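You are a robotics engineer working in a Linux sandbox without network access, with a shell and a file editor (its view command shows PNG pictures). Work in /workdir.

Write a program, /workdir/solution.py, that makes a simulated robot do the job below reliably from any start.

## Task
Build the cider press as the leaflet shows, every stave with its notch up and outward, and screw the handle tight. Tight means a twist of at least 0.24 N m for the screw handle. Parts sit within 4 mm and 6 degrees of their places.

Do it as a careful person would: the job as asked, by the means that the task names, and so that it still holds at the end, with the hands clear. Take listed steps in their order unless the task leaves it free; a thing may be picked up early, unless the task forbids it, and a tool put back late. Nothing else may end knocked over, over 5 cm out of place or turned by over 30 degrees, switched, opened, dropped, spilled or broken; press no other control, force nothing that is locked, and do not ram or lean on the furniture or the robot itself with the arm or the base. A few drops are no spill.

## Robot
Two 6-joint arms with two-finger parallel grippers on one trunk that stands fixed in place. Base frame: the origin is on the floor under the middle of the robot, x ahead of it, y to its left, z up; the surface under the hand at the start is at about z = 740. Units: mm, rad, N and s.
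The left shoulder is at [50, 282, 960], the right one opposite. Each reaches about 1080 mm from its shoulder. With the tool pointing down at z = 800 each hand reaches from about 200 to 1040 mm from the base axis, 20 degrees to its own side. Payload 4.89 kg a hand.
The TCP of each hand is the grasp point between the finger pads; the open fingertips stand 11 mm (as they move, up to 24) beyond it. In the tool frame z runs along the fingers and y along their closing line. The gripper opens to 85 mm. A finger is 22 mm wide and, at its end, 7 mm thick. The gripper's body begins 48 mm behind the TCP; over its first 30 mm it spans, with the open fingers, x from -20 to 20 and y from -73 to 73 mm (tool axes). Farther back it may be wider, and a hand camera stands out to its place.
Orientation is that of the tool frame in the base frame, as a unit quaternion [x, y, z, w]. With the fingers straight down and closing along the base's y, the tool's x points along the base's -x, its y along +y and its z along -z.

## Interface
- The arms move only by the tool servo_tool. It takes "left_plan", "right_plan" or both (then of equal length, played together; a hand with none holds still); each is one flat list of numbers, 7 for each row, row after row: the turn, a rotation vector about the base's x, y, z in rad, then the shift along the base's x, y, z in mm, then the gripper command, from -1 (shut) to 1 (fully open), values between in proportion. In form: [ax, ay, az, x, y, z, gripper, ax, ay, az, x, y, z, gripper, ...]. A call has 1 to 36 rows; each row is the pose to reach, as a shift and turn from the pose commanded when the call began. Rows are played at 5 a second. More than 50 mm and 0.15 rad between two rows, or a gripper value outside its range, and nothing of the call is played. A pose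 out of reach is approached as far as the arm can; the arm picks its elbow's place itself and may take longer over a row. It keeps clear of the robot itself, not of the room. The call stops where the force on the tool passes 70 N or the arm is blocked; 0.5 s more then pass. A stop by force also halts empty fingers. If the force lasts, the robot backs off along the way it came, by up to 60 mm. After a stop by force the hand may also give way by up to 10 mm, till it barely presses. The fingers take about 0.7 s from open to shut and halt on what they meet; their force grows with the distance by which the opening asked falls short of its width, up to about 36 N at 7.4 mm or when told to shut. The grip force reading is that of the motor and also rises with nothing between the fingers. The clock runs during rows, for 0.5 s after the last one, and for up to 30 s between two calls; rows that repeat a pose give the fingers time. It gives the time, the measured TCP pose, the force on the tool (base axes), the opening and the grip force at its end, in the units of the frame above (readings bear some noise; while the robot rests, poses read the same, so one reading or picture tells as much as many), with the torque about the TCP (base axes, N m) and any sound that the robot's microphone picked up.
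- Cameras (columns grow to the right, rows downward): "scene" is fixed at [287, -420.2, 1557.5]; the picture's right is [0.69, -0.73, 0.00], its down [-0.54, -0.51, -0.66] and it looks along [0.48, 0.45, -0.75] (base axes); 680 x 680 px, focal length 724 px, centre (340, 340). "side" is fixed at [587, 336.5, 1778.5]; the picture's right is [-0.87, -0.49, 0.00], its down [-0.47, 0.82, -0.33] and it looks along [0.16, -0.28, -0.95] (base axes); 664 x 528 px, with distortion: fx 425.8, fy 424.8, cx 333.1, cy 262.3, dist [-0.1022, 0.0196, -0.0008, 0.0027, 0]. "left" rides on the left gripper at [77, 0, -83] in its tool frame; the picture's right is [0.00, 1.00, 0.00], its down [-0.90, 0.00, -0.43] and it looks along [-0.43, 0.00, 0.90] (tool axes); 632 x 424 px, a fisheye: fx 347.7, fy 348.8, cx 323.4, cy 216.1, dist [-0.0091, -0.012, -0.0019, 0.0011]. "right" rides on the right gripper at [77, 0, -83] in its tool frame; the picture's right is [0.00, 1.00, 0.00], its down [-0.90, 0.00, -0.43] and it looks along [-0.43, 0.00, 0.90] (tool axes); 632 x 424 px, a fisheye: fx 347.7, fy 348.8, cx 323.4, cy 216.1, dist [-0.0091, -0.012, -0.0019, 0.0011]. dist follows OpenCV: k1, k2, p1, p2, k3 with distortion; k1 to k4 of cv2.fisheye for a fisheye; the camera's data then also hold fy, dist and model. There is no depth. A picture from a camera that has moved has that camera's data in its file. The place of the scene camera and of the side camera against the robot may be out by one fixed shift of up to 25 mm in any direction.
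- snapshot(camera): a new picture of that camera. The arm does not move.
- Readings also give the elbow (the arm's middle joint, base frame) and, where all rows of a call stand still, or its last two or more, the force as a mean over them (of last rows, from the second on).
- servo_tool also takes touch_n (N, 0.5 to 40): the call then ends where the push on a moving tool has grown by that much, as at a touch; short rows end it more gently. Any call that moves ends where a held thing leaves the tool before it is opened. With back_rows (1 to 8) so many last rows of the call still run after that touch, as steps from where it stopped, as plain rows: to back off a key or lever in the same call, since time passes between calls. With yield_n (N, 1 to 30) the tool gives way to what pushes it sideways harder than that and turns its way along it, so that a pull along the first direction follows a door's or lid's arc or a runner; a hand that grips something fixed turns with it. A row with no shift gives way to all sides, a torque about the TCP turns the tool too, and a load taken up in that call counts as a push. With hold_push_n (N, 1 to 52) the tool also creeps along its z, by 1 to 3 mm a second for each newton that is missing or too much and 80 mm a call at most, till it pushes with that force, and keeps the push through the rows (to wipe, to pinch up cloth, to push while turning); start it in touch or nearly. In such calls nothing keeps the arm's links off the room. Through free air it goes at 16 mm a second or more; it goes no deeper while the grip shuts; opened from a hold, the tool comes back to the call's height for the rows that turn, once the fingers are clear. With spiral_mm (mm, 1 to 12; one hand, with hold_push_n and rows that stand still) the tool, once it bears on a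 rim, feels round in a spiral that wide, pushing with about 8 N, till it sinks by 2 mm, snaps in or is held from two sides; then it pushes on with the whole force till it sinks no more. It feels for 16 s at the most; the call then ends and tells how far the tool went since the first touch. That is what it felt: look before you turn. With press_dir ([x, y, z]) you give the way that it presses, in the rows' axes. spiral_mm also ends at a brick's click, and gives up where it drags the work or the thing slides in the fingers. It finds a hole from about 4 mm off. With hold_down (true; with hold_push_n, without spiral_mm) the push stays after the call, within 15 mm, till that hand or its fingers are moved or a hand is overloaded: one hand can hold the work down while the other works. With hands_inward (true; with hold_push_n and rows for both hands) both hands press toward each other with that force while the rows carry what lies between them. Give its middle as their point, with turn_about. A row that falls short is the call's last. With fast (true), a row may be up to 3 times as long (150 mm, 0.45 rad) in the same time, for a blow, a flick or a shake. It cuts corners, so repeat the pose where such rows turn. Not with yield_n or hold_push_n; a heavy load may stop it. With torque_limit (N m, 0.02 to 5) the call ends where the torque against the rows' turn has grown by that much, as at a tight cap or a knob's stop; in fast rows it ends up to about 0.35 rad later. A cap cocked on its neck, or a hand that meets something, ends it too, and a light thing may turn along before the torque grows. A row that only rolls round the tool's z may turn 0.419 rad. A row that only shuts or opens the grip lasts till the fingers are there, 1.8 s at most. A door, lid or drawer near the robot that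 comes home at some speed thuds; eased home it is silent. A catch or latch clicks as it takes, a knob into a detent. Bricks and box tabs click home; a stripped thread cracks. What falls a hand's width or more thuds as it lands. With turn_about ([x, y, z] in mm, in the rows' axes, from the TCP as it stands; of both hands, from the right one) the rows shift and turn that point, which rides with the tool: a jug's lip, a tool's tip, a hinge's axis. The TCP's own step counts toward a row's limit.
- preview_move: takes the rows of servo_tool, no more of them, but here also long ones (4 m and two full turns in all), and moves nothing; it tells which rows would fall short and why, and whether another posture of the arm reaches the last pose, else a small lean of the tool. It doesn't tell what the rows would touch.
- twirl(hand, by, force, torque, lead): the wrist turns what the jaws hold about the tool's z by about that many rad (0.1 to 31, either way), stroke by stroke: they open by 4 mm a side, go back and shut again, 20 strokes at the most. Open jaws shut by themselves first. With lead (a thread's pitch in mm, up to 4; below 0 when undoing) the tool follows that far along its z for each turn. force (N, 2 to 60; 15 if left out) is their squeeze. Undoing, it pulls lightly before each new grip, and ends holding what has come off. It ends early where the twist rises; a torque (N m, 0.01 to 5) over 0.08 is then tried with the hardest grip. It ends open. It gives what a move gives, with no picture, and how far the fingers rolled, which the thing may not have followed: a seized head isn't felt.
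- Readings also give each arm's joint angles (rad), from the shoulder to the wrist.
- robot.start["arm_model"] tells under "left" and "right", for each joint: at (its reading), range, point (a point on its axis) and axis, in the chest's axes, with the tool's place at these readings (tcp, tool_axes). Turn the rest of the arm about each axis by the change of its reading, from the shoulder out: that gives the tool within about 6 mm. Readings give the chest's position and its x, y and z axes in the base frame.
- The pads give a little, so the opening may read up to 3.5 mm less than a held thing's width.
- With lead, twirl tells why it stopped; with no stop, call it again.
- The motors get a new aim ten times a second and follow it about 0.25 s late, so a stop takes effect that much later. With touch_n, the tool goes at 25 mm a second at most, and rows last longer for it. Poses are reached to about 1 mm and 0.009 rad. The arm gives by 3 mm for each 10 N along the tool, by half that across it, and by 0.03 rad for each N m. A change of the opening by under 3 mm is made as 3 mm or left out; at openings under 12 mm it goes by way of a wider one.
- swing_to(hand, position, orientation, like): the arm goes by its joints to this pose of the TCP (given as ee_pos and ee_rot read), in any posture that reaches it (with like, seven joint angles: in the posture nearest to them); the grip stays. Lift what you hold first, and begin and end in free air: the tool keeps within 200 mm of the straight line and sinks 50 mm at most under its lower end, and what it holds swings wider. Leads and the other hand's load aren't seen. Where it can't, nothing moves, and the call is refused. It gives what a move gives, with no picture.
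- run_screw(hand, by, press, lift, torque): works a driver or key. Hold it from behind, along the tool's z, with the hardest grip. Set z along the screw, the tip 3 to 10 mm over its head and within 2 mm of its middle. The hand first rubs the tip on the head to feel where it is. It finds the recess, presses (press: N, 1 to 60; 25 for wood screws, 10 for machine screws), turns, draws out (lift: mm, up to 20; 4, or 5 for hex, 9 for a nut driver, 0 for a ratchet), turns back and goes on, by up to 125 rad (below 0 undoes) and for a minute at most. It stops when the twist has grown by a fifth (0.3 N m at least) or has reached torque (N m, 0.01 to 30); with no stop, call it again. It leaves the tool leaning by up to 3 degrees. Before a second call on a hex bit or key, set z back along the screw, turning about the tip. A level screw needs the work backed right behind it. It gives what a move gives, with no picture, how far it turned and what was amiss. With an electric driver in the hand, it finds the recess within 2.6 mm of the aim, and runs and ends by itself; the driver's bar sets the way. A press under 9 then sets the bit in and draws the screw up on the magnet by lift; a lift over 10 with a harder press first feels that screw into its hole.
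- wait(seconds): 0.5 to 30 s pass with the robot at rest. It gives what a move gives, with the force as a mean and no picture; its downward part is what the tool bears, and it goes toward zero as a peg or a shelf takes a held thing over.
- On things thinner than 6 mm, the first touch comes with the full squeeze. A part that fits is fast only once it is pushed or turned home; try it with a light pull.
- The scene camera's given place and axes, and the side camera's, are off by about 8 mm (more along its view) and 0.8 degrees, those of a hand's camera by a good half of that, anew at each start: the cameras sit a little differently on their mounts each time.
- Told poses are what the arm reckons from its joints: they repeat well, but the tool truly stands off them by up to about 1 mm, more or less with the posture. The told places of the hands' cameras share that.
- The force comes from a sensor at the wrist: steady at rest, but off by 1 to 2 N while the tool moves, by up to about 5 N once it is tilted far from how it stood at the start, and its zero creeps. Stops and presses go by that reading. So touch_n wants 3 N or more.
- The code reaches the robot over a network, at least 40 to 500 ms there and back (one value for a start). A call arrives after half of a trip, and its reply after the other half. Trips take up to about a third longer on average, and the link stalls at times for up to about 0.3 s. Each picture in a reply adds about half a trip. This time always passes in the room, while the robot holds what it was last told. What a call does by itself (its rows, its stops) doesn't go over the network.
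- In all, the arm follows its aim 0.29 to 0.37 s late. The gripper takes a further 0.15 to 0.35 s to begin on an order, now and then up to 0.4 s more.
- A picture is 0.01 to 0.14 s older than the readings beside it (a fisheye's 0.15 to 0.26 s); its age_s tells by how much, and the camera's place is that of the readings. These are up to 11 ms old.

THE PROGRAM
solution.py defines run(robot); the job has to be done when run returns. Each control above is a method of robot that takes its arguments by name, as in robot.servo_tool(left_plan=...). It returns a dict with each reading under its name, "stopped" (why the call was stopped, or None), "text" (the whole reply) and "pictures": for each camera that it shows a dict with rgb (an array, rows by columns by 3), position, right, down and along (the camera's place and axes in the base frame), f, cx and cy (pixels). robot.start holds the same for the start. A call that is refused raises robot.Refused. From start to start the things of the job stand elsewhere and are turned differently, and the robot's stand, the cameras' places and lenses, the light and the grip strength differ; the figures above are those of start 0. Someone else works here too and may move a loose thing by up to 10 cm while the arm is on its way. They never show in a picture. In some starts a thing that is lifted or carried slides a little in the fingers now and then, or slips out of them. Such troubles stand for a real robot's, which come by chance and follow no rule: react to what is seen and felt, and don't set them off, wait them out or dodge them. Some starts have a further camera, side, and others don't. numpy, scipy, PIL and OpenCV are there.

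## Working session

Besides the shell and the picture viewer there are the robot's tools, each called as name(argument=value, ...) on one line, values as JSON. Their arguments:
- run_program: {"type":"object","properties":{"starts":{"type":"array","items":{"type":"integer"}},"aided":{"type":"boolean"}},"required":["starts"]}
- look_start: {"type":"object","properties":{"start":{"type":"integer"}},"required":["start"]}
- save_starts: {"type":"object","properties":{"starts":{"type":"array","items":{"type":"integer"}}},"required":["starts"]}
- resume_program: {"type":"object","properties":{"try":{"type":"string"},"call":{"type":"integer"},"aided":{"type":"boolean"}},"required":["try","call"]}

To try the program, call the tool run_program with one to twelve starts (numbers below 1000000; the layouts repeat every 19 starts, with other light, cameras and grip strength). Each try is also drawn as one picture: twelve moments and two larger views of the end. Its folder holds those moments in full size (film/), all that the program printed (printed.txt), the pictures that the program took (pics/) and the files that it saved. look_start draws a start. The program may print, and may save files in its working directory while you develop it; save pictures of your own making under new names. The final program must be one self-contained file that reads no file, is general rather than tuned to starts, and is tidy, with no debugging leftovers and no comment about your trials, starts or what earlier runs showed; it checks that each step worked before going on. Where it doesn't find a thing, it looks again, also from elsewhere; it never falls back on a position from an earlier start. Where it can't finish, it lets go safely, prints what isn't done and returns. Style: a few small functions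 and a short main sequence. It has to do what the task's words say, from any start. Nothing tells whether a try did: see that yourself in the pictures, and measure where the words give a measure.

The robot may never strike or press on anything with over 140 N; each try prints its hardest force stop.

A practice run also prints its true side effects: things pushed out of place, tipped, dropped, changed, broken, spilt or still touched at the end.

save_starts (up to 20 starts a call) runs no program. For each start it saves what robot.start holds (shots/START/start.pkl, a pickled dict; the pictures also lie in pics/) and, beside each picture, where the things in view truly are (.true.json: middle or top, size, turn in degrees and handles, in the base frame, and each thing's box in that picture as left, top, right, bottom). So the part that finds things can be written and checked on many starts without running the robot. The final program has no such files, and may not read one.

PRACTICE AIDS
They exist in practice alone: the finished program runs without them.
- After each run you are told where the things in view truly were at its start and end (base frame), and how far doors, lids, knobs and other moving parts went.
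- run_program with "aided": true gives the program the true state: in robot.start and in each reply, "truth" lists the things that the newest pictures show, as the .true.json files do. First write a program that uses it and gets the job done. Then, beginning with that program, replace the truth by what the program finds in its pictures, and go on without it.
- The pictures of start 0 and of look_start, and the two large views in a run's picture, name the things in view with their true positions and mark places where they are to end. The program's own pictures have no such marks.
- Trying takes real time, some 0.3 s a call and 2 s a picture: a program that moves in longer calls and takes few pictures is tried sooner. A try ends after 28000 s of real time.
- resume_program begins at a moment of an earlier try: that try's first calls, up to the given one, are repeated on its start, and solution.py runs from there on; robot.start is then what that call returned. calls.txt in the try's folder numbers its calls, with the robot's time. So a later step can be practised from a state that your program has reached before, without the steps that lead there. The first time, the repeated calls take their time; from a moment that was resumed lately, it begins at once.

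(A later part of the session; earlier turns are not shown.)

```bash
cd /workdir && cat src/c_vision.py src/d_arm.py
```

```text
# ---------------------------------------------------------------- vision

def sample(image, pixels):
    """The image's values at pixels of any shape (..., 2)."""
    rows = pixels.reshape(-1, pixels.shape[-2], 2).astype(np.float32)
    values = cv2.remap(image, rows, None, cv2.INTER_LINEAR, borderMode=cv2.BORDER_REPLICATE)
    return values.reshape(*pixels.shape[:-1], -1)


def edge_field(image, floor=3.0):
    """Per pixel the doubled direction of the colour gradient; of length 1 at a clear edge."""
    gx, gy = (cv2.Sobel(image, cv2.CV_32F, i, 1 - i, scale=1 / 8) for i in (1, 0))
    xx, yy, xy = (gx * gx).sum(2), (gy * gy).sum(2), (gx * gy).sum(2)
    return np.dstack([xx - yy, 2 * xy]) / (xx + yy + 3 * floor ** 2)[..., None]


def hidden(eye, points, solids, margin):
    """Which points lie behind one of the solids, grown by a margin."""
    if not solids or not len(points):
        return np.zeros(len(points), bool)
    planes, starts = np.vstack(solids), np.cumsum([0] + [len(s) for s in solids[:-1]])
    lengths = norm(points - eye, axis=1)[:, None]
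    slope = (points - eye) / lengths @ planes[:, :3].T
    cut = (margin - planes @ [*eye, 1]) / np.where(abs(slope) < 1e-9, 1e-9, slope)
    enter = np.maximum.reduceat(np.where(slope <= -1e-9, cut, 0), starts, axis=1)
    leave = np.minimum.reduceat(np.where(slope > -1e-9, cut, lengths), starts, axis=1)
    return (np.minimum(leave, lengths) > enter).any(axis=1)


def distances(points, solids):
    """About how far each point is from the nearest solid; below zero inside one."""
    planes, starts = np.vstack(solids), np.cumsum([0] + [len(s) for s in solids[:-1]])
    return np.maximum.reduceat(points @ planes[:, :3].T + planes[:, 3], starts, axis=1).min(axis=1)


class View:
    """A picture of a hand's fisheye camera."""

    def __init__(self, picture, arm):
        self.arm, self.told = arm, arm.told
        self.focal = np.array([picture["f"], picture["fy"]])
        self.centre, self.dist = np.array([picture["cx"], picture["cy"]]), picture["dist"]
        self.image = cv2.GaussianBlur(picture["rgb"].astype(np.float32), (0, 0), 0.7)
        self.field = cv2.GaussianBlur(edge_field(self.image), (0, 0), 0.8)
        self.gripper = Shape().add(gripper_shape(arm.width), arm.pose)

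    @property
    def pose(self):
        return self.arm.offset @ self.told @ self.arm.mount

    def lens(self, points):
        """Pixels of points in the camera's frame."""
        off = np.hypot(points[..., 0], points[..., 1]) + 1e-9
        angle = np.minimum(np.arctan2(off, points[..., 2]), 1.5)
        bent = angle * np.polyval([*self.dist[::-1], 1], angle * angle)
        return self.centre + self.focal * points[..., :2] * (bent / off)[..., None]

    def pixels(self, points):
        return self.lens(carry(inv(self.pose), points))

    def inside(self, pixels):
        return ((pixels > 5) & (pixels < np.array(self.image.shape[1::-1]) - 6)).all(axis=-1)

    def visible(self, shape, relative, others):
        """Points and tangents of the edges in view, for a pose of the shape in the camera's frame."""
        eye, pose = inv(relative)[:3, 3], self.pose @ relative
        points, tangents, _ = np.hsplit(shape.seen_from(eye), [3, 6])
        ok = self.inside(self.lens(carry(relative, points))) & ~hidden(eye, points, shape.solids, -0.25)
        points, tangents = points[ok], tangents[ok]
        ok = ~hidden(self.pose[:3, 3], carry(pose, points), self.gripper.solids + others, 1.0)
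        return points[ok], tangents[ok]

    def normals(self, points, tangents):
        """Pixels and unit normals of edges in the camera's frame."""
        pixels = self.lens(points)
        along = self.lens(points + 0.1 * tangents) - pixels
        along /= norm(along, axis=-1, keepdims=True) + 1e-12
        return pixels, along[..., ::-1] * [1, -1]

    def nearest_edges(self, pixels, normals, window, colour):
        """Across each expected edge: how far off the best edge lies, and whether there is one."""
        steps = np.arange(-window - 1, window + 1.01, 0.5)
        across = pixels[:, None] + normals[:, None] * steps[:, None]
        profile = sum(sample(self.image, across + k * normals[:, None, ::-1] * [1, -1]) for k in (-1, 0, 1)) / 3
        rise = profile[:, 2:] - profile[:, :-2]
        rise = norm(rise, axis=2) if colour is None else rise @ colour
        before, here, after, steps = rise[:, :-2], rise[:, 1:-1], rise[:, 2:], steps[2:-2]
        peaks = np.where((here >= before) & (here > after) & (here > 3.5), here, 0)
        merit = np.sqrt(peaks) * np.exp(-(steps / window) ** 2)
        at = np.arange(len(pixels)), merit.argmax(axis=1)
        fine = 0.25 * (before - after)[at] / np.minimum((before + after - 2 * here)[at], -1e-6)
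        return steps[at[1]] + np.clip(fine, -0.25, 0.25), merit[at] > 0


def agreement(view, shape, poses, others):
    """For each of several similar poses, the summed match with the picture; and the edge count."""
    relative = inv(view.pose) @ poses
    points, tangents = view.visible(shape, relative[len(poses) // 2], others)
    if not len(points):
        return np.zeros(len(poses)), 0
    turns = relative[:, :3, :3].transpose(0, 2, 1)
    pixels, n = view.normals(points @ turns + relative[:, None, :3, 3], tangents @ turns)
    field = sample(view.field, pixels)
    match = field[..., 0] * (n[..., 0] ** 2 - n[..., 1] ** 2) + field[..., 1] * 2 * n[..., 0] * n[..., 1]
    return (match * view.inside(pixels)).sum(axis=1), len(points)


def best_of(shape, views, poses, others):
    poses = np.array(poses)
    return poses[sum(agreement(view, shape, poses, others)[0] for view in views).argmax()]


def align(shape, views, relative, spread, others, windows=(4, 3, 2, 2)):
    """Finds x so that relative(x, view), the shape's pose in each camera, fits the edges seen.

    spread is how far x may be expected from zero. Gives x, the share of edges met and their count.
    """
    x, spread = np.zeros(len(spread)), np.array(spread, float)
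    for window in windows:
        matches, count = [], 0
        for view in views:
            pose = relative(x * spread, view)
            points, tangents = view.visible(shape, pose, others)
            if len(points):
                pixels, normals = view.normals(carry(pose, points), tangents @ pose[:3, :3].T)
                off, ok = view.nearest_edges(pixels, normals, window, shape.colour)
                matches.append((view, points[ok], (pixels + normals * off[:, None])[ok], normals[ok]))
                count += len(points)
        if count < 10:
            return x * spread, 0.0, count

        def misses(x):
            return np.concatenate([((view.lens(carry(relative(x * spread, view), points)) - found) * normals).sum(1)
                                   for view, points, found, normals in matches])

        miss = misses(x)
        slopes = np.array([misses(x + 1e-3 * step) - miss for step in np.eye(len(x))]).T / 1e-3
        for _ in range(4):
            weighted = slopes.T / (1 + (miss / (0.25 * window)) ** 2)
            step = -np.linalg.solve(weighted @ slopes + np.eye(len(x)), weighted @ miss + x)
            x, miss = x + step, miss + slopes @ step
    return x * spread, (abs(miss) < 0.9).sum() / count, count


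def refine(shape, pose, views, spread, others=(), pivot=None, windows=(4, 3, 2, 2)):
    """Improves a pose by shifts and turns in a pivot frame. Gives it, the share met and the count."""
    pivot = pose if pivot is None else pivot
    rest = inv(pivot) @ pose
    x, share, count = align(shape, views, lambda x, view: inv(view.pose) @ pivot @ nudge(x) @ rest,
                            spread, list(others), windows)
    return pivot @ nudge(x) @ rest, share, count


def merit(fit):
    _, share, count = fit
    return share * count / (count + 100)


def plan_field(views, z, xs, ys):
    """The edge field of the level plane at a height, as a mean over the views, less any even grain."""
    grid = np.dstack([*np.meshgrid(xs, ys), np.full((len(ys), len(xs)), z)])
    total, count = 0, 0
    for view in views:
        pixels, few = view.pixels(grid), grid[::4, ::4]
        behind = hidden(view.pose[:3, 3], few.reshape(-1, 3), view.gripper.solids, 2.0).reshape(few.shape[:2])
        free = view.inside(pixels) & ~np.kron(behind, np.ones((4, 4), bool))[:len(ys), :len(xs)]
        total = total + edge_field(sample(view.image, pixels), 4.0) * free[..., None]
        count = count + free
    mean = (total / (count + 0.5)[..., None]).astype(np.float32)
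    return cv2.GaussianBlur(mean, (0, 0), 0.7) - 0.7 * cv2.GaussianBlur(mean, (0, 0), 6)


def candidates(shape, views, centre, reach, cell):
    """Yields poses within reach (x, y) of a centre where the shape's outline from above matches, the best first."""
    outline = shape.seen_from(np.array([0, 0, 1e4]))
    outline = outline[outline[:, 6] > 0]
    half = int(norm(outline[:, :2], axis=1).max() / cell) + 2
    xs, ys = (c + np.arange(-int(r / cell) - half, int(r / cell) + half + 1) * cell for c, r in zip(centre, reach))
    heights = np.round(outline[:, 2] / 6) * 6
    levels = [(outline[heights == h], plan_field(views, centre[2] + outline[heights == h, 2].mean(), xs, ys))
              for h in np.unique(heights)]
    yaws = np.linspace(0, shape.period, int(half * shape.period / 2.5), endpoint=False) if shape.period else [0]
    best, best_yaw = np.full((len(ys), len(xs)), -np.inf), np.zeros((len(ys), len(xs)))
    for yaw in yaws:
        score = 0
        for edges, field in levels:
            kernel = np.zeros((2 * half + 1, 2 * half + 1, 2), np.float32)
            cells = np.round(carry(flat(yaw=yaw), edges[:, :3]) / cell).astype(int) + half
            doubled = 2 * (np.arctan2(edges[:, 4], edges[:, 3]) + yaw)
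            np.add.at(kernel, (cells[:, 1], cells[:, 0]), -np.c_[np.cos(doubled), np.sin(doubled)])
            score = score + sum(cv2.filter2D(field[..., i], -1, kernel[..., i]) for i in (0, 1))
        best_yaw[score > best] = yaw
        best = np.maximum(best, score)
    best = best[half:-half, half:-half]
    while best.max() > -np.inf:
        i, j = np.unravel_index(best.argmax(), best.shape)
        yield flat(xs[j + half], ys[i + half], centre[2], best_yaw[i + half, j + half])
        best[max(0, i - 6):i + 7, max(0, j - 6):j + 7] = -np.inf


def tint(colours):
    """Colours without their brightness."""
    return -np.diff(np.log(colours + 8), axis=-1)


def stave_tint(views, staves):
    """The tint that a camera gives the staves, from views of some whose poses are known."""
    points = np.vstack([carry(pose, np.mgrid[-2:-1, -5:6:10, 35:105:8].reshape(3, -1).T) for pose in staves])
    return np.median(np.vstack([tint(sample(view.image, view.pixels(points)))[view.inside(view.pixels(points))]
                                for view in views]), axis=0)


def stave_marks(view, known):
    """Per pixel: 1 on small patches of the staves' tint, -1 on other tints, 0 on the gripper and on known staves."""
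    warmth, redness = np.moveaxis((tint(view.image) - view.arm.wood) @ [[1, 1], [1, -1]], -1, 0)
    wood = ((abs(warmth + 0.05) < 0.35) & (abs(redness + 0.08) < 0.165)).astype(np.float32)
    marks = 2 * wood - 1 - 2 * np.maximum(cv2.blur(wood, (91, 91)) - 0.5, 0) * wood
    for corners in view.gripper.corners + [carry(pose, box) for pose in known for box in STAVE.corners]:
        hull = cv2.convexHull(view.pixels(corners).round().astype(np.int32))
        cv2.polylines(cv2.fillConvexPoly(marks, hull, 0), [hull], True, 0, 3)
    return cv2.GaussianBlur(np.pad(marks[3:-3, 3:-3], 3), (0, 0), 2)


def evolve(score, poses, sizes):
    """A random search: keeps the poses that score best, and strews new ones ever closer round them."""
    rng = np.random.default_rng(0)
    for size in sizes:
        best = poses[np.argsort(-score(poses))[:30]]
        steps = size * rng.normal(size=(540, 6)) * (1, 1, 1.3, .018, .018, .11)
        poses = np.insert(np.resize(best, (540, 4, 4)) @ [nudge(step) for step in steps], 285, best, axis=0)
    return poses[score(poses).argmax()]


def stave_candidates(views, known, others, place, reach):
    """Yields poses for a stave, standing or fallen: first it is to cover the patches of its tint, then to meet edges."""
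    rng, marks, foot = np.random.default_rng(0), [stave_marks(view, known) for view in views], flat(z=-56)
    faces = np.eye(3)[[0] * 60 + [1] * 32 + [2] * 8]
    skin = np.where(faces, np.resize([1, -1], (100, 1)), qmc.Halton(3, seed=0).random(100) * 2 - 1) * (6.5, 12, 56)

    def cover(poses):
        turns = poses[:, :3, :3].transpose(0, 2, 1)
        points = skin @ turns + poses[:, None, :3, 3]
        total = -0.3 * np.maximum(TABLE_Z - 1 - points[..., 2:], 0)
        for view, mark in zip(views, marks):
            rays = poses[:, :3, 3:] - view.pose[:3, 3:]
            total += sample(mark, view.pixels(points)) * abs(faces @ turns @ rays) / norm(rays, axis=1, keepdims=True)
        return total.sum(axis=(1, 2))

    def edges(poses):
        return sum(agreement(view, STAVE, poses @ foot, others)[0] for view in views)

    low, high = (*np.subtract(place, reach), TABLE_Z + 3), (*np.add(place, reach), TABLE_Z + 130)
    seeds = rng.uniform(low, high, (int(reach[0] * reach[1] / 100), 1000, 3))
    votes = sum(sample(mark, view.pixels(seeds)) for view, mark in zip(views, marks))
    seeds = seeds.reshape(-1, 3)[np.argsort(-votes.ravel())[:2000]]
    for _ in range(3):
        near = norm(seeds - seeds[:1], axis=1) < 90
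        if near.any():
            poses = map(frame, rng.choice(seeds[near][:300], 3000), Rotation.random(3000, rng).as_rotvec())
            pose = evolve(cover, np.array(list(poses)), np.geomspace(8, 0.8, 11))
            for flip in (np.zeros(3), *np.eye(3) * pi):
                yield evolve(edges, np.array([pose @ frame(turn=flip)]), np.geomspace(2.5, 0.5, 6)) @ foot
        seeds = seeds[~near]


# ---------------------------------------------------------------- arms

class Arm:
    """One arm with its gripper and camera."""

    ROLL_LIMIT = 2.98

    def __init__(self, robot, hand):
        self.robot, self.hand, self.side = robot, hand, 1 if hand == "left" else -1
        self.base = np.add(robot.start["chest position"], robot.start["arm_model"][hand]["point"][0])
        self.offset = np.eye(4)         # the shift that makes both arms agree at the pan
        self.opening = 85.0             # as last asked
        picture = self.read(robot.start)["pictures"][hand]
        axes = Rotation.from_matrix(np.c_[picture["right"], picture["down"], picture["along"]])
        self.mount = inv(self.told) @ frame(picture["position"], axes.as_rotvec())

    def read(self, reply):
        self.told = frame(reply[self.hand + "_ee_pos"], Rotation.from_quat(reply[self.hand + "_ee_rot"]).as_rotvec())
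        self.width = reply[self.hand + "_width"]
        self.force = np.array(reply[self.hand + "_contact_force"])
        self.torque = np.array(reply[self.hand + "_wrist_torque"])
        return reply

    @property
    def pose(self):
        return self.offset @ self.told

    def posture(self, pose):
        """For a tool pose: how much farther the elbow could stretch, the swivel and the wrist's roll."""
        wrist = pose[:3, 3] - 242 * pose[:3, 2] - self.base
        swivel = np.arctan2(wrist[1], wrist[0]) + self.side * np.arcsin(min(1, 134 / norm(wrist[:2])))
        across = np.array([-np.sin(swivel), np.cos(swivel), 0])
        link = np.cross(pose[:3, 2], across)
        link /= norm(link)
        span = norm(wrist - wrist @ across * across - 100 * link)
        return min(817 - span, span - 145, norm(wrist[:2]) - 230), swivel, np.arctan2(link @ -pose[:3, 1], link @ -pose[:3, 0])

    def slack(self, *poses):
        """The least room to the arm's limits over some tool poses; below zero they are out of reach."""
        return min(min(stretch - 8, 400 * (self.ROLL_LIMIT - abs(roll))) for stretch, _, roll in map(self.posture, poses))

    def in_reach(self, pose):
        """The pose, drawn back toward the shoulder as far as needed."""
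        back = (self.base - pose[:3, 3])[:2]
        for pulled in (flat(*back * share) @ pose for share in np.arange(0, 0.5, 0.005)):
            if self.posture(pulled)[0] > 10:
                return pulled
        return pose

    def path(self, start, goal, step):
        """Poses along a straight line, rolling the way that the wrist allows."""
        (_, swivel0, roll0), (_, swivel1, roll1) = self.posture(start), self.posture(goal)
        yaw = swivel1 - swivel0 + roll1 - roll0
        rest = turn_of(flat(yaw=-yaw) @ goal @ inv(start))
        shift = goal[:3, 3] - start[:3, 3]
        count = int(max(norm(shift) / step, (abs(yaw) + norm(rest)) / 0.13)) + 1
        shares = [0.3, *np.arange(count) + 1, count + 0.7, count + 1] if count > 3 and step > 10 else np.arange(count) + 1
        poses = []
        for share in np.array(shares) / shares[-1]:
            poses.append(flat(yaw=share * yaw) @ frame(turn=share * rest) @ start)
            poses[-1][:3, 3] = start[:3, 3] + share * shift
        return [self.in_reach(pose) for pose in poses]

    def play(self, poses, **options):
        """Runs through tool poses; gives why the arm stopped short, or None."""
        while poses:
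            turns = [turn_of(pose @ inv(self.pose)) for pose in poses[:36]]
            count = next((i for i, turn in enumerate(turns) if norm(turn) > 2.9), len(turns))
            rows = [[*turn, *pose[:3, 3] - self.pose[:3, 3], self.opening / 42.5 - 1] for turn, pose in zip(turns[:count], poses)]
            reply = self.read(self.robot.servo_tool(**{self.hand + "_plan": np.ravel(rows).tolist()}, **options))
            if reply["stopped"]:
                return reply["stopped"]
            if "out of reach" in reply["text"] and norm(poses[count - 1][:3, 3] - self.pose[:3, 3]) > 3:
                return "out of reach"
            poses = poses[count:]
        return None

    def push(self, goal, step, force):
        """Goes straight to a goal, but stops at a touch."""
        return self.play(self.path(self.pose, goal, step), touch_n=force)

    def move(self, *goals, step=35):
        """Goes through free air."""
        legs = zip((self.pose, *goals), goals)
        stopped = self.play([pose for start, goal in legs for pose in self.path(start, goal, step)])
        if stopped:
            raise Failed(f"the {self.hand} arm was stopped: {stopped}")

    def travel(self, goal, height=CLEAR_Z):
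        """Goes up, across with the TCP at a height or above, and down."""
        self.move(*[self.in_reach(raised(pose, height - pose[2, 3])) for pose in (self.pose, goal) if pose[2, 3] < height], goal)

    def grip(self, opening):
        self.opening = opening
        self.play([self.pose] * 3)

    def holding(self):
        self.read(self.robot.wait(seconds=0.5))
        return self.opening == 0 and self.width > 3

    def look(self):
        self.read(self.robot.wait(seconds=0.5))
        return View(self.robot.snapshot(camera=self.hand)["pictures"][self.hand], self)
```

```bash
cd /workdir && cat src/e_bench.py
```

```text
# ---------------------------------------------------------------- finding things

SURVEY = ((450, 200, -25), (580, 300, -15), (720, 230, -8))             # the camera's x and y, the tool's lean
AROUND = ((0, 0, -8), (75, 150, 18), (0, 190, 22), (-75, 150, 18))     # heading, distance, lean
OVER_PAN = ((-100, 0, 0), (0, 90, 25), (0, -20, -20), (100, 0, 0))
WHOLE_TABLE = ((600, 0), (400, 620))
SLOTS = [flat(0, 38 * k - 95, 10) for k in range(6)]
LOOSE = {"hoop": HOOP, "plate": PLATE, "block": BLOCK, "handle": HANDLE, "washer": WASHER}
STANDING = (2, 2, .7, 1e-4, 1e-4, .02)      # how far a thing on the table may be off its pose


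def camera_at(eye, heading, lean):
    """The tool pose that puts the hand's camera at a place."""
    return flat(*eye, heading) @ frame(turn=(0, pi - lean, 0)) @ flat(-77, 0, 83)


def calibrate(arm, views, pose):
    """Finds how the camera sits on the arm from several views of the pan. Gives the pan's pose, or None."""
    singles = [refine(PAN, next(candidates(PAN, [view], pose[:3, 3], (25, 25), 1.5)), [view], (3, 3, 6, .01, .01, .02))[0]
               for view in views]
    yaw = np.angle(sum(np.exp(12j * yaw_of(single)) for single in singles)) / 12
    pose, spread = flat(*pose[:3, 3], yaw), np.array([3, 3, 6, .01, .01, .01, 10, 10, 1.5, 1e-4, 1e-4, .02])
    marks = np.array([(70, 0, 40), (0, 70, 40), (-70, 0, 40), (0, -70, 40)])
    seen = [view.pixels(carry(turned_like(pose, flat(*single[:3, 3], yaw_of(single)), PAN.period), marks))
            for view, single in zip(views, singles)]

    def relative(x, view):
        return inv(view.pose @ nudge(x[:6])) @ pose @ nudge(x[6:])

    def misses(x):
        return np.r_[x, np.ravel([view.lens(carry(relative(x * spread, view), marks)) for view in views]) - np.ravel(seen)]

    rough = least_squares(misses, np.zeros(12), loss="soft_l1").x * spread
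    fine, share, _ = align(PAN, views, lambda x, view: relative(rough + x, view), spread, [], (3, 2, 2, 1.5))
    log('calibrated', arm.hand, share, pose @ nudge((rough + fine)[6:]), arm.mount @ nudge(rough + fine)) #D
    if share < 0.7:
        return None
    arm.mount = arm.mount @ nudge(rough + fine)
    return pose @ nudge((rough + fine)[6:])


class Bench:
    """The two arms and what they know of the things on the table."""

    def __init__(self, robot):
        self.arms = [Arm(robot, "left"), Arm(robot, "right")]
        self.pan = Thing("pan", PAN)
        self.things = []
        self.table = None               # an outline that lies within the table top
        self.shifts = itertools.cycle((0, 40, -40, 70))     # each survey looks from other places

    def solids(self, *but):
        return [solid for thing in self.things if thing not in but and not thing.lost for solid in thing.solids()]

    def walls(self, *but):
        """All that the hands have to keep clear of."""
        dish = Shape().drum(101, (0, 42)).lump((-7, 7), (-126, 0), (0, 32))
        return Shape().add(dish, self.pan.pose).solids + self.solids(*but)

    def loose(self, name):
        return [thing for thing in self.things if thing.name == name and thing.on is not self.pan]

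    def free_spots(self, part):
        """The roomiest places on the table, no farther off than the pan."""
        grid = np.mgrid[200:self.pan.pose[0, 3] + 30:15, -600:600:15, TABLE_Z + 5:TABLE_Z + 6].reshape(3, -1).T
        inside = [cv2.pointPolygonTest(self.table, (x, y), True) for x, y, _ in grid]
        room, spots = np.minimum(distances(grid, self.walls(part)), np.add(inside, 20)), []
        while not spots or room.max() > 72 and len(spots) < 8:
            spots.append(grid[room.argmax(), :2])
            room[norm(grid[:, :2] - spots[-1], axis=1) < 70] = -np.inf
        return spots

    def park(self, arm):
        rest = tool_at((450, 470 * arm.side, 1070), 0, 0, 85)
        if norm(arm.pose[:3, 3] - rest[:3, 3]) > 10:
            arm.travel(rest, 1050)

    def use(self, arm):
        """Gets the other arm out of the way."""
        self.park(self.arms[arm is self.arms[0]])

    def survey(self):
        """Pictures of the whole table."""
        views, shift = [], next(self.shifts)
        for arm in self.arms:
            self.use(arm)
            for x, y, lean in SURVEY:
                arm.travel(arm.in_reach(camera_at((x + shift, (y + shift) * arm.side, 1230), 0, lean * DEG)), 1050)
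                views.append(arm.look())
        return views

    def look_around(self, place):
        """Pictures of a place from several sides."""
        arm, views = self.arms[int(place[1] < 0)], []
        self.use(arm)
        for turn, distance, lean in AROUND:
            heading = np.arctan2(*(place - arm.base[:2])[::-1]) + turn * DEG
            eye = carry(flat(*place, TABLE_Z + 350, heading), np.array([-distance, 0, 0]))
            arm.travel(arm.in_reach(camera_at(eye, heading, lean * DEG)))
            if arm.opening < 85:
                arm.grip(85)
            views.append(arm.look())
        return views

    def find(self, thing, views, place, reach, guesses=(), needed=0.4):
        """Finds a thing, with all that is on it, within reach of a place. Tells whether it is there."""
        riders = [rider for rider in self.things if rider.on is thing]
        shape, others = Shape(2 * pi if riders else thing.shape.period), self.solids(thing, *riders)
        for part in (thing, *riders):
            shape.add(part.shape, flat() if part is thing else part.local)
        if thing.name == "stave":
            known = [stave.pose for stave in self.things if stave.name == "stave" and stave is not thing]
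            poses, spread = stave_candidates(views, known, others, place, reach), (2, 2, 2, .03, .03, .05)
        else:
            poses = candidates(shape, views, (*place, TABLE_Z), reach, 2.5)
            poses = (pose for pose in poses if not others or distances(raised(pose, 5)[None, :3, 3], others) > 0)
            poses, spread = itertools.islice(poses, 6), (4, 4, 1, 1e-4, 1e-4, .05)
        fits = [refine(shape, pose, views, spread, others, pose @ frame(shape.middle)) for pose in (*poses, *guesses)]
        pose, share, count = max(fits, key=merit, default=(None, 0, 0))
        log('find', thing.name, pose, share, count, np.array(sorted(merit(f) for f in fits)[::-1][:4])) #D
        thing.lost = merit((pose, share, count)) < needed
        if not thing.lost:
            thing.on, thing.local = None, pose
            for view in views: #D
                note(view, self, thing) #D
        return not thing.lost

    def search(self, thing, *guesses):
        """Looks for a lost thing round its last place, then over the whole table."""
        for needed in (0.55, 0.48):
            place = thing.pose[:2, 3]
            views = self.look_around(place)
            if self.find(thing, views, place, (170, 170), guesses, needed):
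                return self.orient_pan(views) if thing is self.pan else None
            self.find(thing, self.survey(), *WHOLE_TABLE)
        if thing.lost:
            raise Failed(f"the {thing.name} is not to be found")

    def orient_pan(self, views):
        """The pan looks the same from socket to socket, but for its spout."""
        turned = [self.pan.pose @ flat(yaw=k * pi / 6) for k in range(12)]
        self.pan.pose = max(turned, key=lambda pose: merit(refine(SPOUT, pose, views, [1e-4] * 6, windows=(2,))))
        log('spout', np.array([merit(refine(SPOUT, pose, views, [1e-4] * 6, windows=(2,))) for pose in turned])) #D

    def find_pan(self):
        """Finds the pan, and calibrates both arms on it. Gives the pictures of the table, or None."""
        views = self.survey()
        pose = next(candidates(PAN, views, (600, 0, TABLE_Z), (400, 400), 3))
        for arm in self.arms[::-1]:
            self.use(arm)
            heading, close = np.arctan2(*(pose[:3, 3] - arm.base)[1::-1]), []
            for turn, back, lean in OVER_PAN:
                tips = carry(flat(*pose[:3, 3], heading), np.array([-back, 0, 235]))
                arm.travel(arm.in_reach(tool_at(tips, heading + turn * DEG, lean * DEG, 85)), 980)
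                close.append(arm.look())
            seen = calibrate(arm, close, pose)
            if seen is None:
                return None
            if arm is self.arms[1]:
                pose = flat(*seen[:2, 3], TABLE_Z, yaw_of(seen))
            arm.offset = frame(pose[:3, 3] - seen[:3, 3]) @ arm.offset
        self.pan.pose = pose
        self.orient_pan(close)
        return views

    def set_up(self):
        """Finds all things."""
        views = self.find_pan() or self.find_pan() or self.find_pan()
        if not views:
            raise Failed("the pan is not to be found")
        racks = [Thing("rack", RACK), Thing("rack", RACK)]
        groups = [[rack] + [Thing("stave", STAVE, slot, rack) for slot in SLOTS] for rack in racks]
        self.things.append(self.pan)
        for group in groups + [[Thing(name, shape)] for name, shape in LOOSE.items()]:
            self.things += group
            if not any(self.find(group[0], self.survey() if again else views, *WHOLE_TABLE) for again in range(4)):
                raise Failed(f"the {group[0].name} is not to be found")
        edges = np.vstack([carry(thing.pose, thing.shape.edges[:, :3]) for thing in self.things])
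        self.table = cv2.convexHull(edges[:, :2].astype(np.float32))
        for arm in self.arms:
            arm.wood = stave_tint([view for view in views if view.arm is arm], [s.pose for s in self.loose("stave")])

    def check(self, thing, view, spread=STANDING):
        """Fits a thing to a picture, unless it is hidden there; fails if it is gone."""
        pivot = frame(thing.pose[:3, 3])
        pose, share, count = refine(thing.shape, thing.pose, [view], spread, self.solids(thing), pivot, (5, 3, 2, 2))
        log('  see', thing.name, view.n, inv(thing.pose) @ pose, share, count) #D
        if count >= 30 and share >= 0.45:
            thing.pose = pose
        note(view, self, thing) #D
        if count >= 30 and share < 0.45:
            thing.lost = True
            raise Failed(f"the {thing.name} is not where it was")

    def check_held(self, part, view):
        """Fits a held part to a picture: it may have slid down, or turned between the pads. Tells whether it is seen."""
        pads, others = part.on.pose @ flat(z=15), self.solids(part)
        slid = best_of(part.shape, [view], [raised(part.pose, -z) for z in np.arange(-2, 14, 0.5)], others)
        fits = [refine(part.shape, slid, [view], (.7, .7, 2, .015, .015, .01), others, frame(pads[:3, 3]))]
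        for angle in np.arange(-20, 21, 5) * DEG:
            steps = itertools.product(np.arange(-9, 10, 1.5), np.arange(-6, 13, 1.5), angle + np.arange(-2, 3) * DEG)
            poses = pads @ [frame((x, 0, z), (0, a, 0)) for x, z, a in steps] @ inv(pads) @ part.pose
            pose = best_of(part.shape, [view], poses, others)
            fits.append(refine(part.shape, pose, [view], (1.5, 1, 1.5, .01, .03, .01), others, pads, (3, 2, 2)))
        pose, share, count = max(fits, key=lambda fit: merit(fit) + 0.08 * (fit is fits[0]))
        log('  held', part.name, view.n, inv(frame(pads[:3, 3])) @ pose @ inv(part.pose) @ frame(pads[:3, 3]), share, count, 'TURNED %.2f' % fits[0][1] if pose is not fits[0][0] else '', 'SLID' if part.pose[2, 3] - pose[2, 3] > 3.5 else '', 'alt %.2f' % max(f[1] for f in fits[1:])) #D
        if share > 0.4:
            part.pose = pose
        note(view, self, part) #D
        return share > 0.4
```

```bash
cd /workdir && cat src/f_job.py
```

```text
# ---------------------------------------------------------------- choosing arms and grips

# tool: its pose on the part; width: between the pads; hover: the height of the last look before gripping;
# final: whether the part can go to its seat so; detour: what speaks against only moving it on the table so
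Grip = namedtuple("Grip", "tool width opening hover final detour", defaults=(True, 100))
Way = namedtuple("Way", "score arm grip start goal")


def grip_at(tips, heading, lean, width, hover, room=20):
    return Grip(tool_at(tips, heading * DEG, lean * DEG, width), width, width + room, hover)


def fallen_stave_grips():
    """Grips across a lying stave: slanted ones for standing it up, and others for only laying it elsewhere."""
    slanted = [(x, 180, -45, 130) for x in (-25, -8)]
    others = [(x, heading, lean, 230) for x in (-28, 0, 28) for heading in (0, 180) for lean in (-25, 0, 25)]
    for (k, lying), (x, heading, lean, detour) in itertools.product(enumerate(LYING), slanted + others):
        grip = grip_at((x, 0, 2 + 11 * np.sin(abs(lean) * DEG)), heading, lean, (24, 13)[k % 2], 30, 14)
        yield grip._replace(tool=inv(lying) @ grip.tool, final=False, detour=detour)


GRIPS = {
    "plate": [grip_at((5.8, 0, 80), 0, 35, 30, 40)],
    "stave": [grip_at((-2.5, side * (0.28 * lean - 2.8), 97.5), side * 90, lean, 8, 30, 14)
              for side in (1, -1) for lean in (20, 30)] + list(fallen_stave_grips()),
    "hoop": [grip_at((80.5, 0, 9), heading, 0, 33, 35) for heading in (90, -90)],
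    "block": [grip_at((0, 0, 10), 0, lean, 44, 40) for lean in (0, 25)],
    "washer": [grip_at((0, 0, 2), 0, 0, 40, 25), grip_at((4, 0, 5.8), 0, 20, 40, 25)],
    "handle": [grip_at((0, 0, 22), heading, 0, 32, 28) for heading in (0, 90)],
}


@functools.lru_cache
def hand_points(opening):
    """Points on the fingers, the gripper's body, its camera and the wrist."""
    gap, tip = opening / 2, finger_length(opening)
    profile = [(11, gap, tip), (11, gap + 7, tip), (11, gap + 13, tip - 8), (11, gap + 13, tip - 22),
               (11, gap + 13, tip - 35), (20, gap + 17, tip - 44), (20, gap + 34, tip - 44),
               (20, min(75, gap + 47), -45), (20, min(75, gap + 60), -60), (20, 0, -48)]
    points = [(i * x, j * y, z) for x, y, z in profile for i in (1, 0, -1) for j in (1, -1)]
    points += [(x, y, z) for x, z in ((40, -62), (60, -62), (80, -71), (100, -80)) for y in (-25, 0, 25)]
    points += [(55 * np.cos(a), 55 * np.sin(a), z) for a in np.arange(12) * pi / 6 for z in range(-280, -90, 30)]
    return np.array(points)


def ease(arm, tool, rise, opening, walls):
    """How well a tool pose suits an arm, there and somewhat higher: 60 at best, far below zero if not at all."""
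    points = carry(tool, hand_points(round(opening)))
    if tool[2, 2] > -0.55 or points[:, 2].min() < TABLE_Z - 3:
        return -1000
    slack, gap = arm.slack(tool, raised(tool, rise)), distances(points, walls).min() if walls else 15
    lean = 60 * (1 + tool[2, 2]) + 500 * max(0, -tool[0, 2] - 0.5)
    return min(60, slack, 10 * slack) - 3 * abs(arm.posture(tool)[2]) - lean + min(0, 3 * gap - 45, 60 * gap - 45)


def easiest(arm, part, pose, grip, rise, walls=None):
    """Of the poses in which a part looks the same, the one that suits a grip best, after its score."""
    poses = [pose @ flat(yaw=yaw) for yaw in np.arange(0, 6.2, part.shape.period or pi / 12)]
    return max(((ease(arm, p @ grip.tool, rise, grip.opening, walls), p) for p in poses), key=lambda pair: pair[0])


def best_ways(bench, part, pose, seats):
    """For each seat, the best way to get a part on from a pose. A way without a goal ends on the table."""
    walls, options = bench.walls(part), [[] for _ in seats]
    for arm, grip in itertools.product(bench.arms, GRIPS[part.name]):
        take, start = easiest(arm, part, pose, grip, 60, walls)
        liking = np.clip(0.1 * arm.side * pose[1, 3], -20, 5) + 8 * (grip.final and grip.tool[1, 3] > 1)
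        for seat, ways in zip(seats, options):
            ways.append(Way(take + liking - grip.detour, arm, grip, start, None))
            if grip.final:
                put, goal = easiest(arm, part, seat.pose, grip, seat.clear)
                ways.append(Way(min(take, put) + liking, arm, grip, start, goal))
    return [max(ways, key=lambda way: way.score) for ways in options]


def plan(bench, parts, seats):
    """Chooses the part and the way for the first seat, so that the later seats can be served too."""
    parts = [part for part in parts if part.on is None] or parts
    table = [best_ways(bench, part, part.pose, seats[:len(parts)]) for part in parts]
    rows, columns = linear_sum_assignment([[np.exp(min(-way.score / 30, 20)) for way in ways] for ways in table])
    i = rows[columns == 0][0]
    log('==', parts[i].name, 12 - len(seats), table[i][0].arm.hand, table[i][0].score, 'direct' if table[i][0].goal is not None else 'DETOUR', table[i][0].start, table[i][0].grip.tool) #D
    if table[i][0].score < -700:
        parts[i].lost = True
        raise Failed(f"the {parts[i].name} lies where it can't be gripped")
    return parts[i], table[i][0]


def best_spot(bench, arm, part, seat):
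    """Where and how to put a held part on the table, so that it is best taken on toward its seat."""
    walls, options = bench.walls(part), []
    rests = [flat()] + (LYING if part.name == "stave" else [])
    for (x, y), yaw, rest in itertools.product(bench.free_spots(part), np.arange(12) * pi / 6, rests):
        pose = flat(x, y, TABLE_Z, yaw) @ rest
        here = ease(arm, pose @ inv(part.local), 60, arm.width + 10, walls)
        options.append((min(here, 10 * here) - 100 * (rest is not rests[0]), pose))
    options = sorted(options, key=lambda option: -option[0])[:60]
    score, pose = max(((here + best_ways(bench, part, pose, [seat])[0].score, pose) for here, pose in options), key=lambda option: option[0])
    log('spot', score, pose, pose @ inv(part.local)) #D
    return pose


# ---------------------------------------------------------------- handling the parts

AIMS = [(0, 0), (0, 0), (0, 1.2), (0, -1.2), (1.2, 0), (-1.2, 0), (0, 2.4), (0, -2.4)]


class Seat(Thing):
    """A place for a part, with the heights above it at which the part enters, is clear of all and is let go.

    From aside by some distance, the camera sees past the held part.
    """

    def __init__(self, on, local, entry, clear, release=0, aside=0):
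        super().__init__("seat", None, local, on)
        self.entry, self.clear, self.release, self.aside = entry, clear, release, aside

    def has(self, part):
        """Whether a part sits here."""
        off = inv(self.pose) @ turned_like(self.pose, part.pose, part.shape.period)
        log('sits', part.name, off) if norm(off[:3, 3]) < 30 else None #D
        return norm(carry(off, part.shape.middle) - part.shape.middle) < 3.3 and norm(turn_of(off)) < 5 * DEG


def pick(bench, arm, part, grip):
    """Takes a part and lifts it."""
    def sight():
        view = arm.look()
        if part.on:
            bench.check(part.on, view)
        bench.check(part, view, (1, 1, 1, 1e-4, 1e-4, .005) if part.on else STANDING)
        return part.pose @ grip.tool

    bench.use(arm)
    arm.opening = grip.opening
    arm.travel(arm.in_reach(raised(part.pose @ grip.tool, grip.hover + 40) @ flat(z=-40)))
    arm.move(raised(sight(), grip.hover))
    goal = sight()
    if arm.push(goal, 5, 6):
        arm.push(goal, 3, 6)
    log('down', inv(goal) @ arm.pose, arm.force) #D
    if norm(goal[:3, 3] - arm.pose[:3, 3]) < 2.5:
        arm.grip(0)
    log('shut', arm.width, arm.force) #D
    if abs(arm.width - grip.width) > 3:
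        arm.grip(grip.opening)
        part.lost = True
        raise Failed(f"the fingers missed the {part.name}")
    part.on, part.local = arm, frame((inv(arm.pose) @ goal)[:3, 3] * [1, 0, 1]) @ inv(grip.tool)
    inject(arm, part, grip) #D
    arm.move(raised(arm.pose, 35), step=8)
    log('lifted', arm.width, arm.force) #D


def bring(bench, arm, part, seat):
    """Carries a held part near its seat. Gives a picture of both."""
    tool = raised(seat.pose, seat.clear) @ inv(part.local)
    back = np.array([*tool[:2, 0] / norm(tool[:2, 0]), 0])
    hanging = tool[2, 3] - seat.pose[2, 3] - seat.clear
    arm.travel(arm.in_reach(frame(seat.aside * back) @ tool), TABLE_Z + 215 + hanging)
    return arm.look()


def lower(arm, part, seat, height, step):
    """Pushes a held part down toward a height over its seat, for as long as it goes on. Gives what is left."""
    before, left = np.inf, part.pose[2, 3] - seat.pose[2, 3] - height
    while before - left > 1 and left > 1.5:
        stopped = arm.push(raised(arm.pose, -left), step, 7)
        before, left = left, part.pose[2, 3] - seat.pose[2, 3] - height
        log('lower', stopped, left + height, arm.force, arm.torque) #D
        if arm.width < 3:
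            raise Failed(f"the {part.name} slipped out of the fingers")
    return left


def insert(bench, arm, part, seat):
    """Lines a held part up and lowers it to its seat; where it meets a rim, tries again close by."""
    for aim in AIMS:
        view = bring(bench, arm, part, seat)
        if arm.width < 3 or not bench.check_held(part, view):
            raise Failed(f"the {part.name} is not seen in the hand")
        bench.check(seat.on, view)
        arm.move(raised(seat.pose, seat.clear) @ inv(part.local), step=20)
        if lower(arm, part, seat, seat.entry + 4, 5) < 2:
            if not seat.aside:
                bench.check(seat.on, arm.look())
            for _ in range(3):
                off = (seat.pose @ flat(*aim) - part.pose)[:2, 3]
                if norm(off) > 0.5:
                    arm.move(flat(*off) @ arm.pose)
            log('over', aim, inv(seat.pose) @ part.pose, arm.force) #D
            if lower(arm, part, seat, max(seat.entry - 6, 0), 1.5) < 2 and lower(arm, part, seat, seat.release - 3, 3) < 13:
                return
        log('MISS') #D
        arm.move(raised(arm.pose, seat.pose[2, 3] + seat.clear - part.pose[2, 3]), step=10)
    raise Failed(f"the {part.name} does not go in")


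def release(bench, arm, part, seat):
    """Lets go of a part, backs off and looks how it sits."""
    part.on, part.local = None, seat.pose
    arm.grip(arm.width + 10)
    arm.move(arm.pose @ flat(z=-45), step=10)
    view = arm.look()
    if seat.on:
        bench.check(seat.on, view)
    bench.check(part, view, (1, 1, 1, .02, .02, .02) if seat.on else STANDING)


def set_down(bench, arm, part, seat):
    """Puts a held part on the table."""
    spot = Seat(None, best_spot(bench, arm, part, seat), 0, 50)
    bench.check_held(part, bring(bench, arm, part, spot))
    arm.move(raised(spot.pose, spot.clear) @ inv(part.local), step=20)
    lower(arm, part, spot, 15, 5)
    stopped = arm.push(raised(arm.pose, -25), 1.5, 4)
    log('set down', stopped, inv(spot.pose) @ part.pose, arm.force) #D
    release(bench, arm, part, spot)
    part.lost = part.name == "stave" and spot.pose[2, 2] > 0.9      # a look from all sides shows where its notch is


def free_hands(bench, seat):
    """Puts down what the hands still hold, and counts as lost what has slipped out."""
    for part in bench.things:
        if part.on in bench.arms and part.on.holding():
            set_down(bench, part.on, part, seat)
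        elif part.on in bench.arms:
            part.put_on(None)
            part.lost = True


def install(bench, name, seats):
    """Puts a part on the first of the seats. After a mishap it finds what is lost and starts over."""
    seat = seats[0]
    for _ in range(12):
        try:
            free_hands(bench, seat)
            for thing in bench.things:
                if thing.lost:
                    bench.search(thing, *[seat.pose] * (thing.name == name))
            for part in bench.loose(name):
                if seat.has(part):
                    return part.put_on(bench.pan)
            part, way = plan(bench, bench.loose(name), seats)
            part.pose = way.start
            pick(bench, way.arm, part, way.grip)
            if way.goal is not None:
                seat.pose = way.goal
                insert(bench, way.arm, part, seat)
                release(bench, way.arm, part, seat)
        except Failed as trouble:
            print(trouble)
            log('TROUBLE', trouble) #D
    raise Failed(f"the {name} does not get into place")


# ---------------------------------------------------------------- tightening

THREAD_TOP, THREAD_END = 193, 182       # the handle's heights on the pan
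TIGHT = 0.38                            # N m, well over the 0.24 asked for


def twist(arm):
    """The steady twist on the wrist about the upright."""
    return np.mean([arm.read(arm.robot.wait(seconds=0.5))[arm.hand + "_wrist_torque"][2] for _ in range(3)])


def sight_handle(bench, arm, handle):
    """Finds how far the handle has turned and sunk on the spindle."""
    arm.move(raised(arm.pose, bench.pan.pose[2, 3] + handle.local[2, 3] + 85 - arm.pose[2, 3]), step=10)
    view = arm.look()
    poses = [flat(z=z, yaw=yaw) for z in np.arange(THREAD_END - 2, THREAD_TOP + 2) for yaw in np.arange(0, pi, 0.02)]
    handle.pose = best_of(HANDLE, [view], bench.pan.pose @ poses, bench.solids(handle))
    log('handle', handle.local) #D
    bench.check(handle, view, (.5, .5, 1, .01, .01, .03))


def reach_round(arm, handle, height, heading):
    """Brings the open fingers down beside the handle's hub."""
    tool = easiest(arm, handle, handle.pose, grip_at((0, 0, height), heading, 0, 32, 0), 0)[1] @ tool_at((0, 0, height), heading * DEG, 0, 32)
    arm.opening = 48
    arm.move(arm.in_reach(raised(tool, 42 - height)))
    arm.push(tool, 3, 6)
    log('round', inv(tool) @ arm.pose, arm.force) #D
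    return norm(tool[:3, 3] - arm.pose[:3, 3]) < 3


def turn_tight(arm):
    """Turns by small steps, with the fingers against the handle's bar, till the wrist feels enough twist."""
    rest = twist(arm)
    arm.grip(0)
    for _ in range(30):
        arm.play([arm.pose @ flat(yaw=0.015), arm.pose @ flat(yaw=0.03)])
        felt = twist(arm) - rest
        log('twist', felt) #D
        if felt > TIGHT:
            break
    arm.grip(48)
    return felt > TIGHT


def tighten(bench):
    """Spins the handle down the thread by its hub, then turns it tight by its bar."""
    handle = next(thing for thing in bench.things if thing.name == "handle")
    arm = min(bench.arms, key=lambda arm: norm(arm.pose[:2, 3] - handle.pose[:2, 3]))
    for _ in range(8):
        if reach_round(arm, handle, 22, 0):
            stopped = any(arm.read(arm.robot.twirl(hand=arm.hand, by=20, force=20, torque=0.3, lead=1.75))["stopped"] for _ in range(3))
            log('twirl', stopped, arm.pose) #D
        sight_handle(bench, arm, handle)
        if handle.local[2, 3] < THREAD_END + 3 and reach_round(arm, handle, 8, -30) and turn_tight(arm):
            return sight_handle(bench, arm, handle)
        sight_handle(bench, arm, handle)
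    raise Failed("the handle does not get tight")


# ---------------------------------------------------------------- the job

def run(robot):
    bench = Bench(robot)
    pan = bench.pan
    sockets = [Seat(pan, flat(yaw=k * pi / 6) @ flat(60.5, 0, 24), 16, 125) for k in range(12)]
    steps = [("plate", [Seat(pan, flat(z=40), 160, 175, aside=120)]),
             *[("stave", sockets[k:]) for k in range(12)],
             ("hoop", [Seat(pan, flat(z=116), 20, 100, release=11)]),
             ("block", [Seat(pan, flat(z=144), 56, 70, aside=60)]),
             ("washer", [Seat(pan, flat(z=172), 28, 45, aside=40)]),
             ("handle", [Seat(pan, flat(z=THREAD_TOP), 7, 24, aside=40)])]
    try:
        bench.set_up()
        while steps:
            install(bench, *steps[0])
            steps.pop(0)
        tighten(bench)
        print("The press is built and its handle is tight.")
    except (Failed, robot.Refused) as trouble:
        print(f"Not done, as {trouble}:", *[name + "," for name, _ in steps], "tightening.")
    with contextlib.suppress(Failed):
        free_hands(bench, steps[0][1][0] if steps else None)
    for arm in bench.arms:
        with contextlib.suppress(Failed):
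            bench.park(arm)
```

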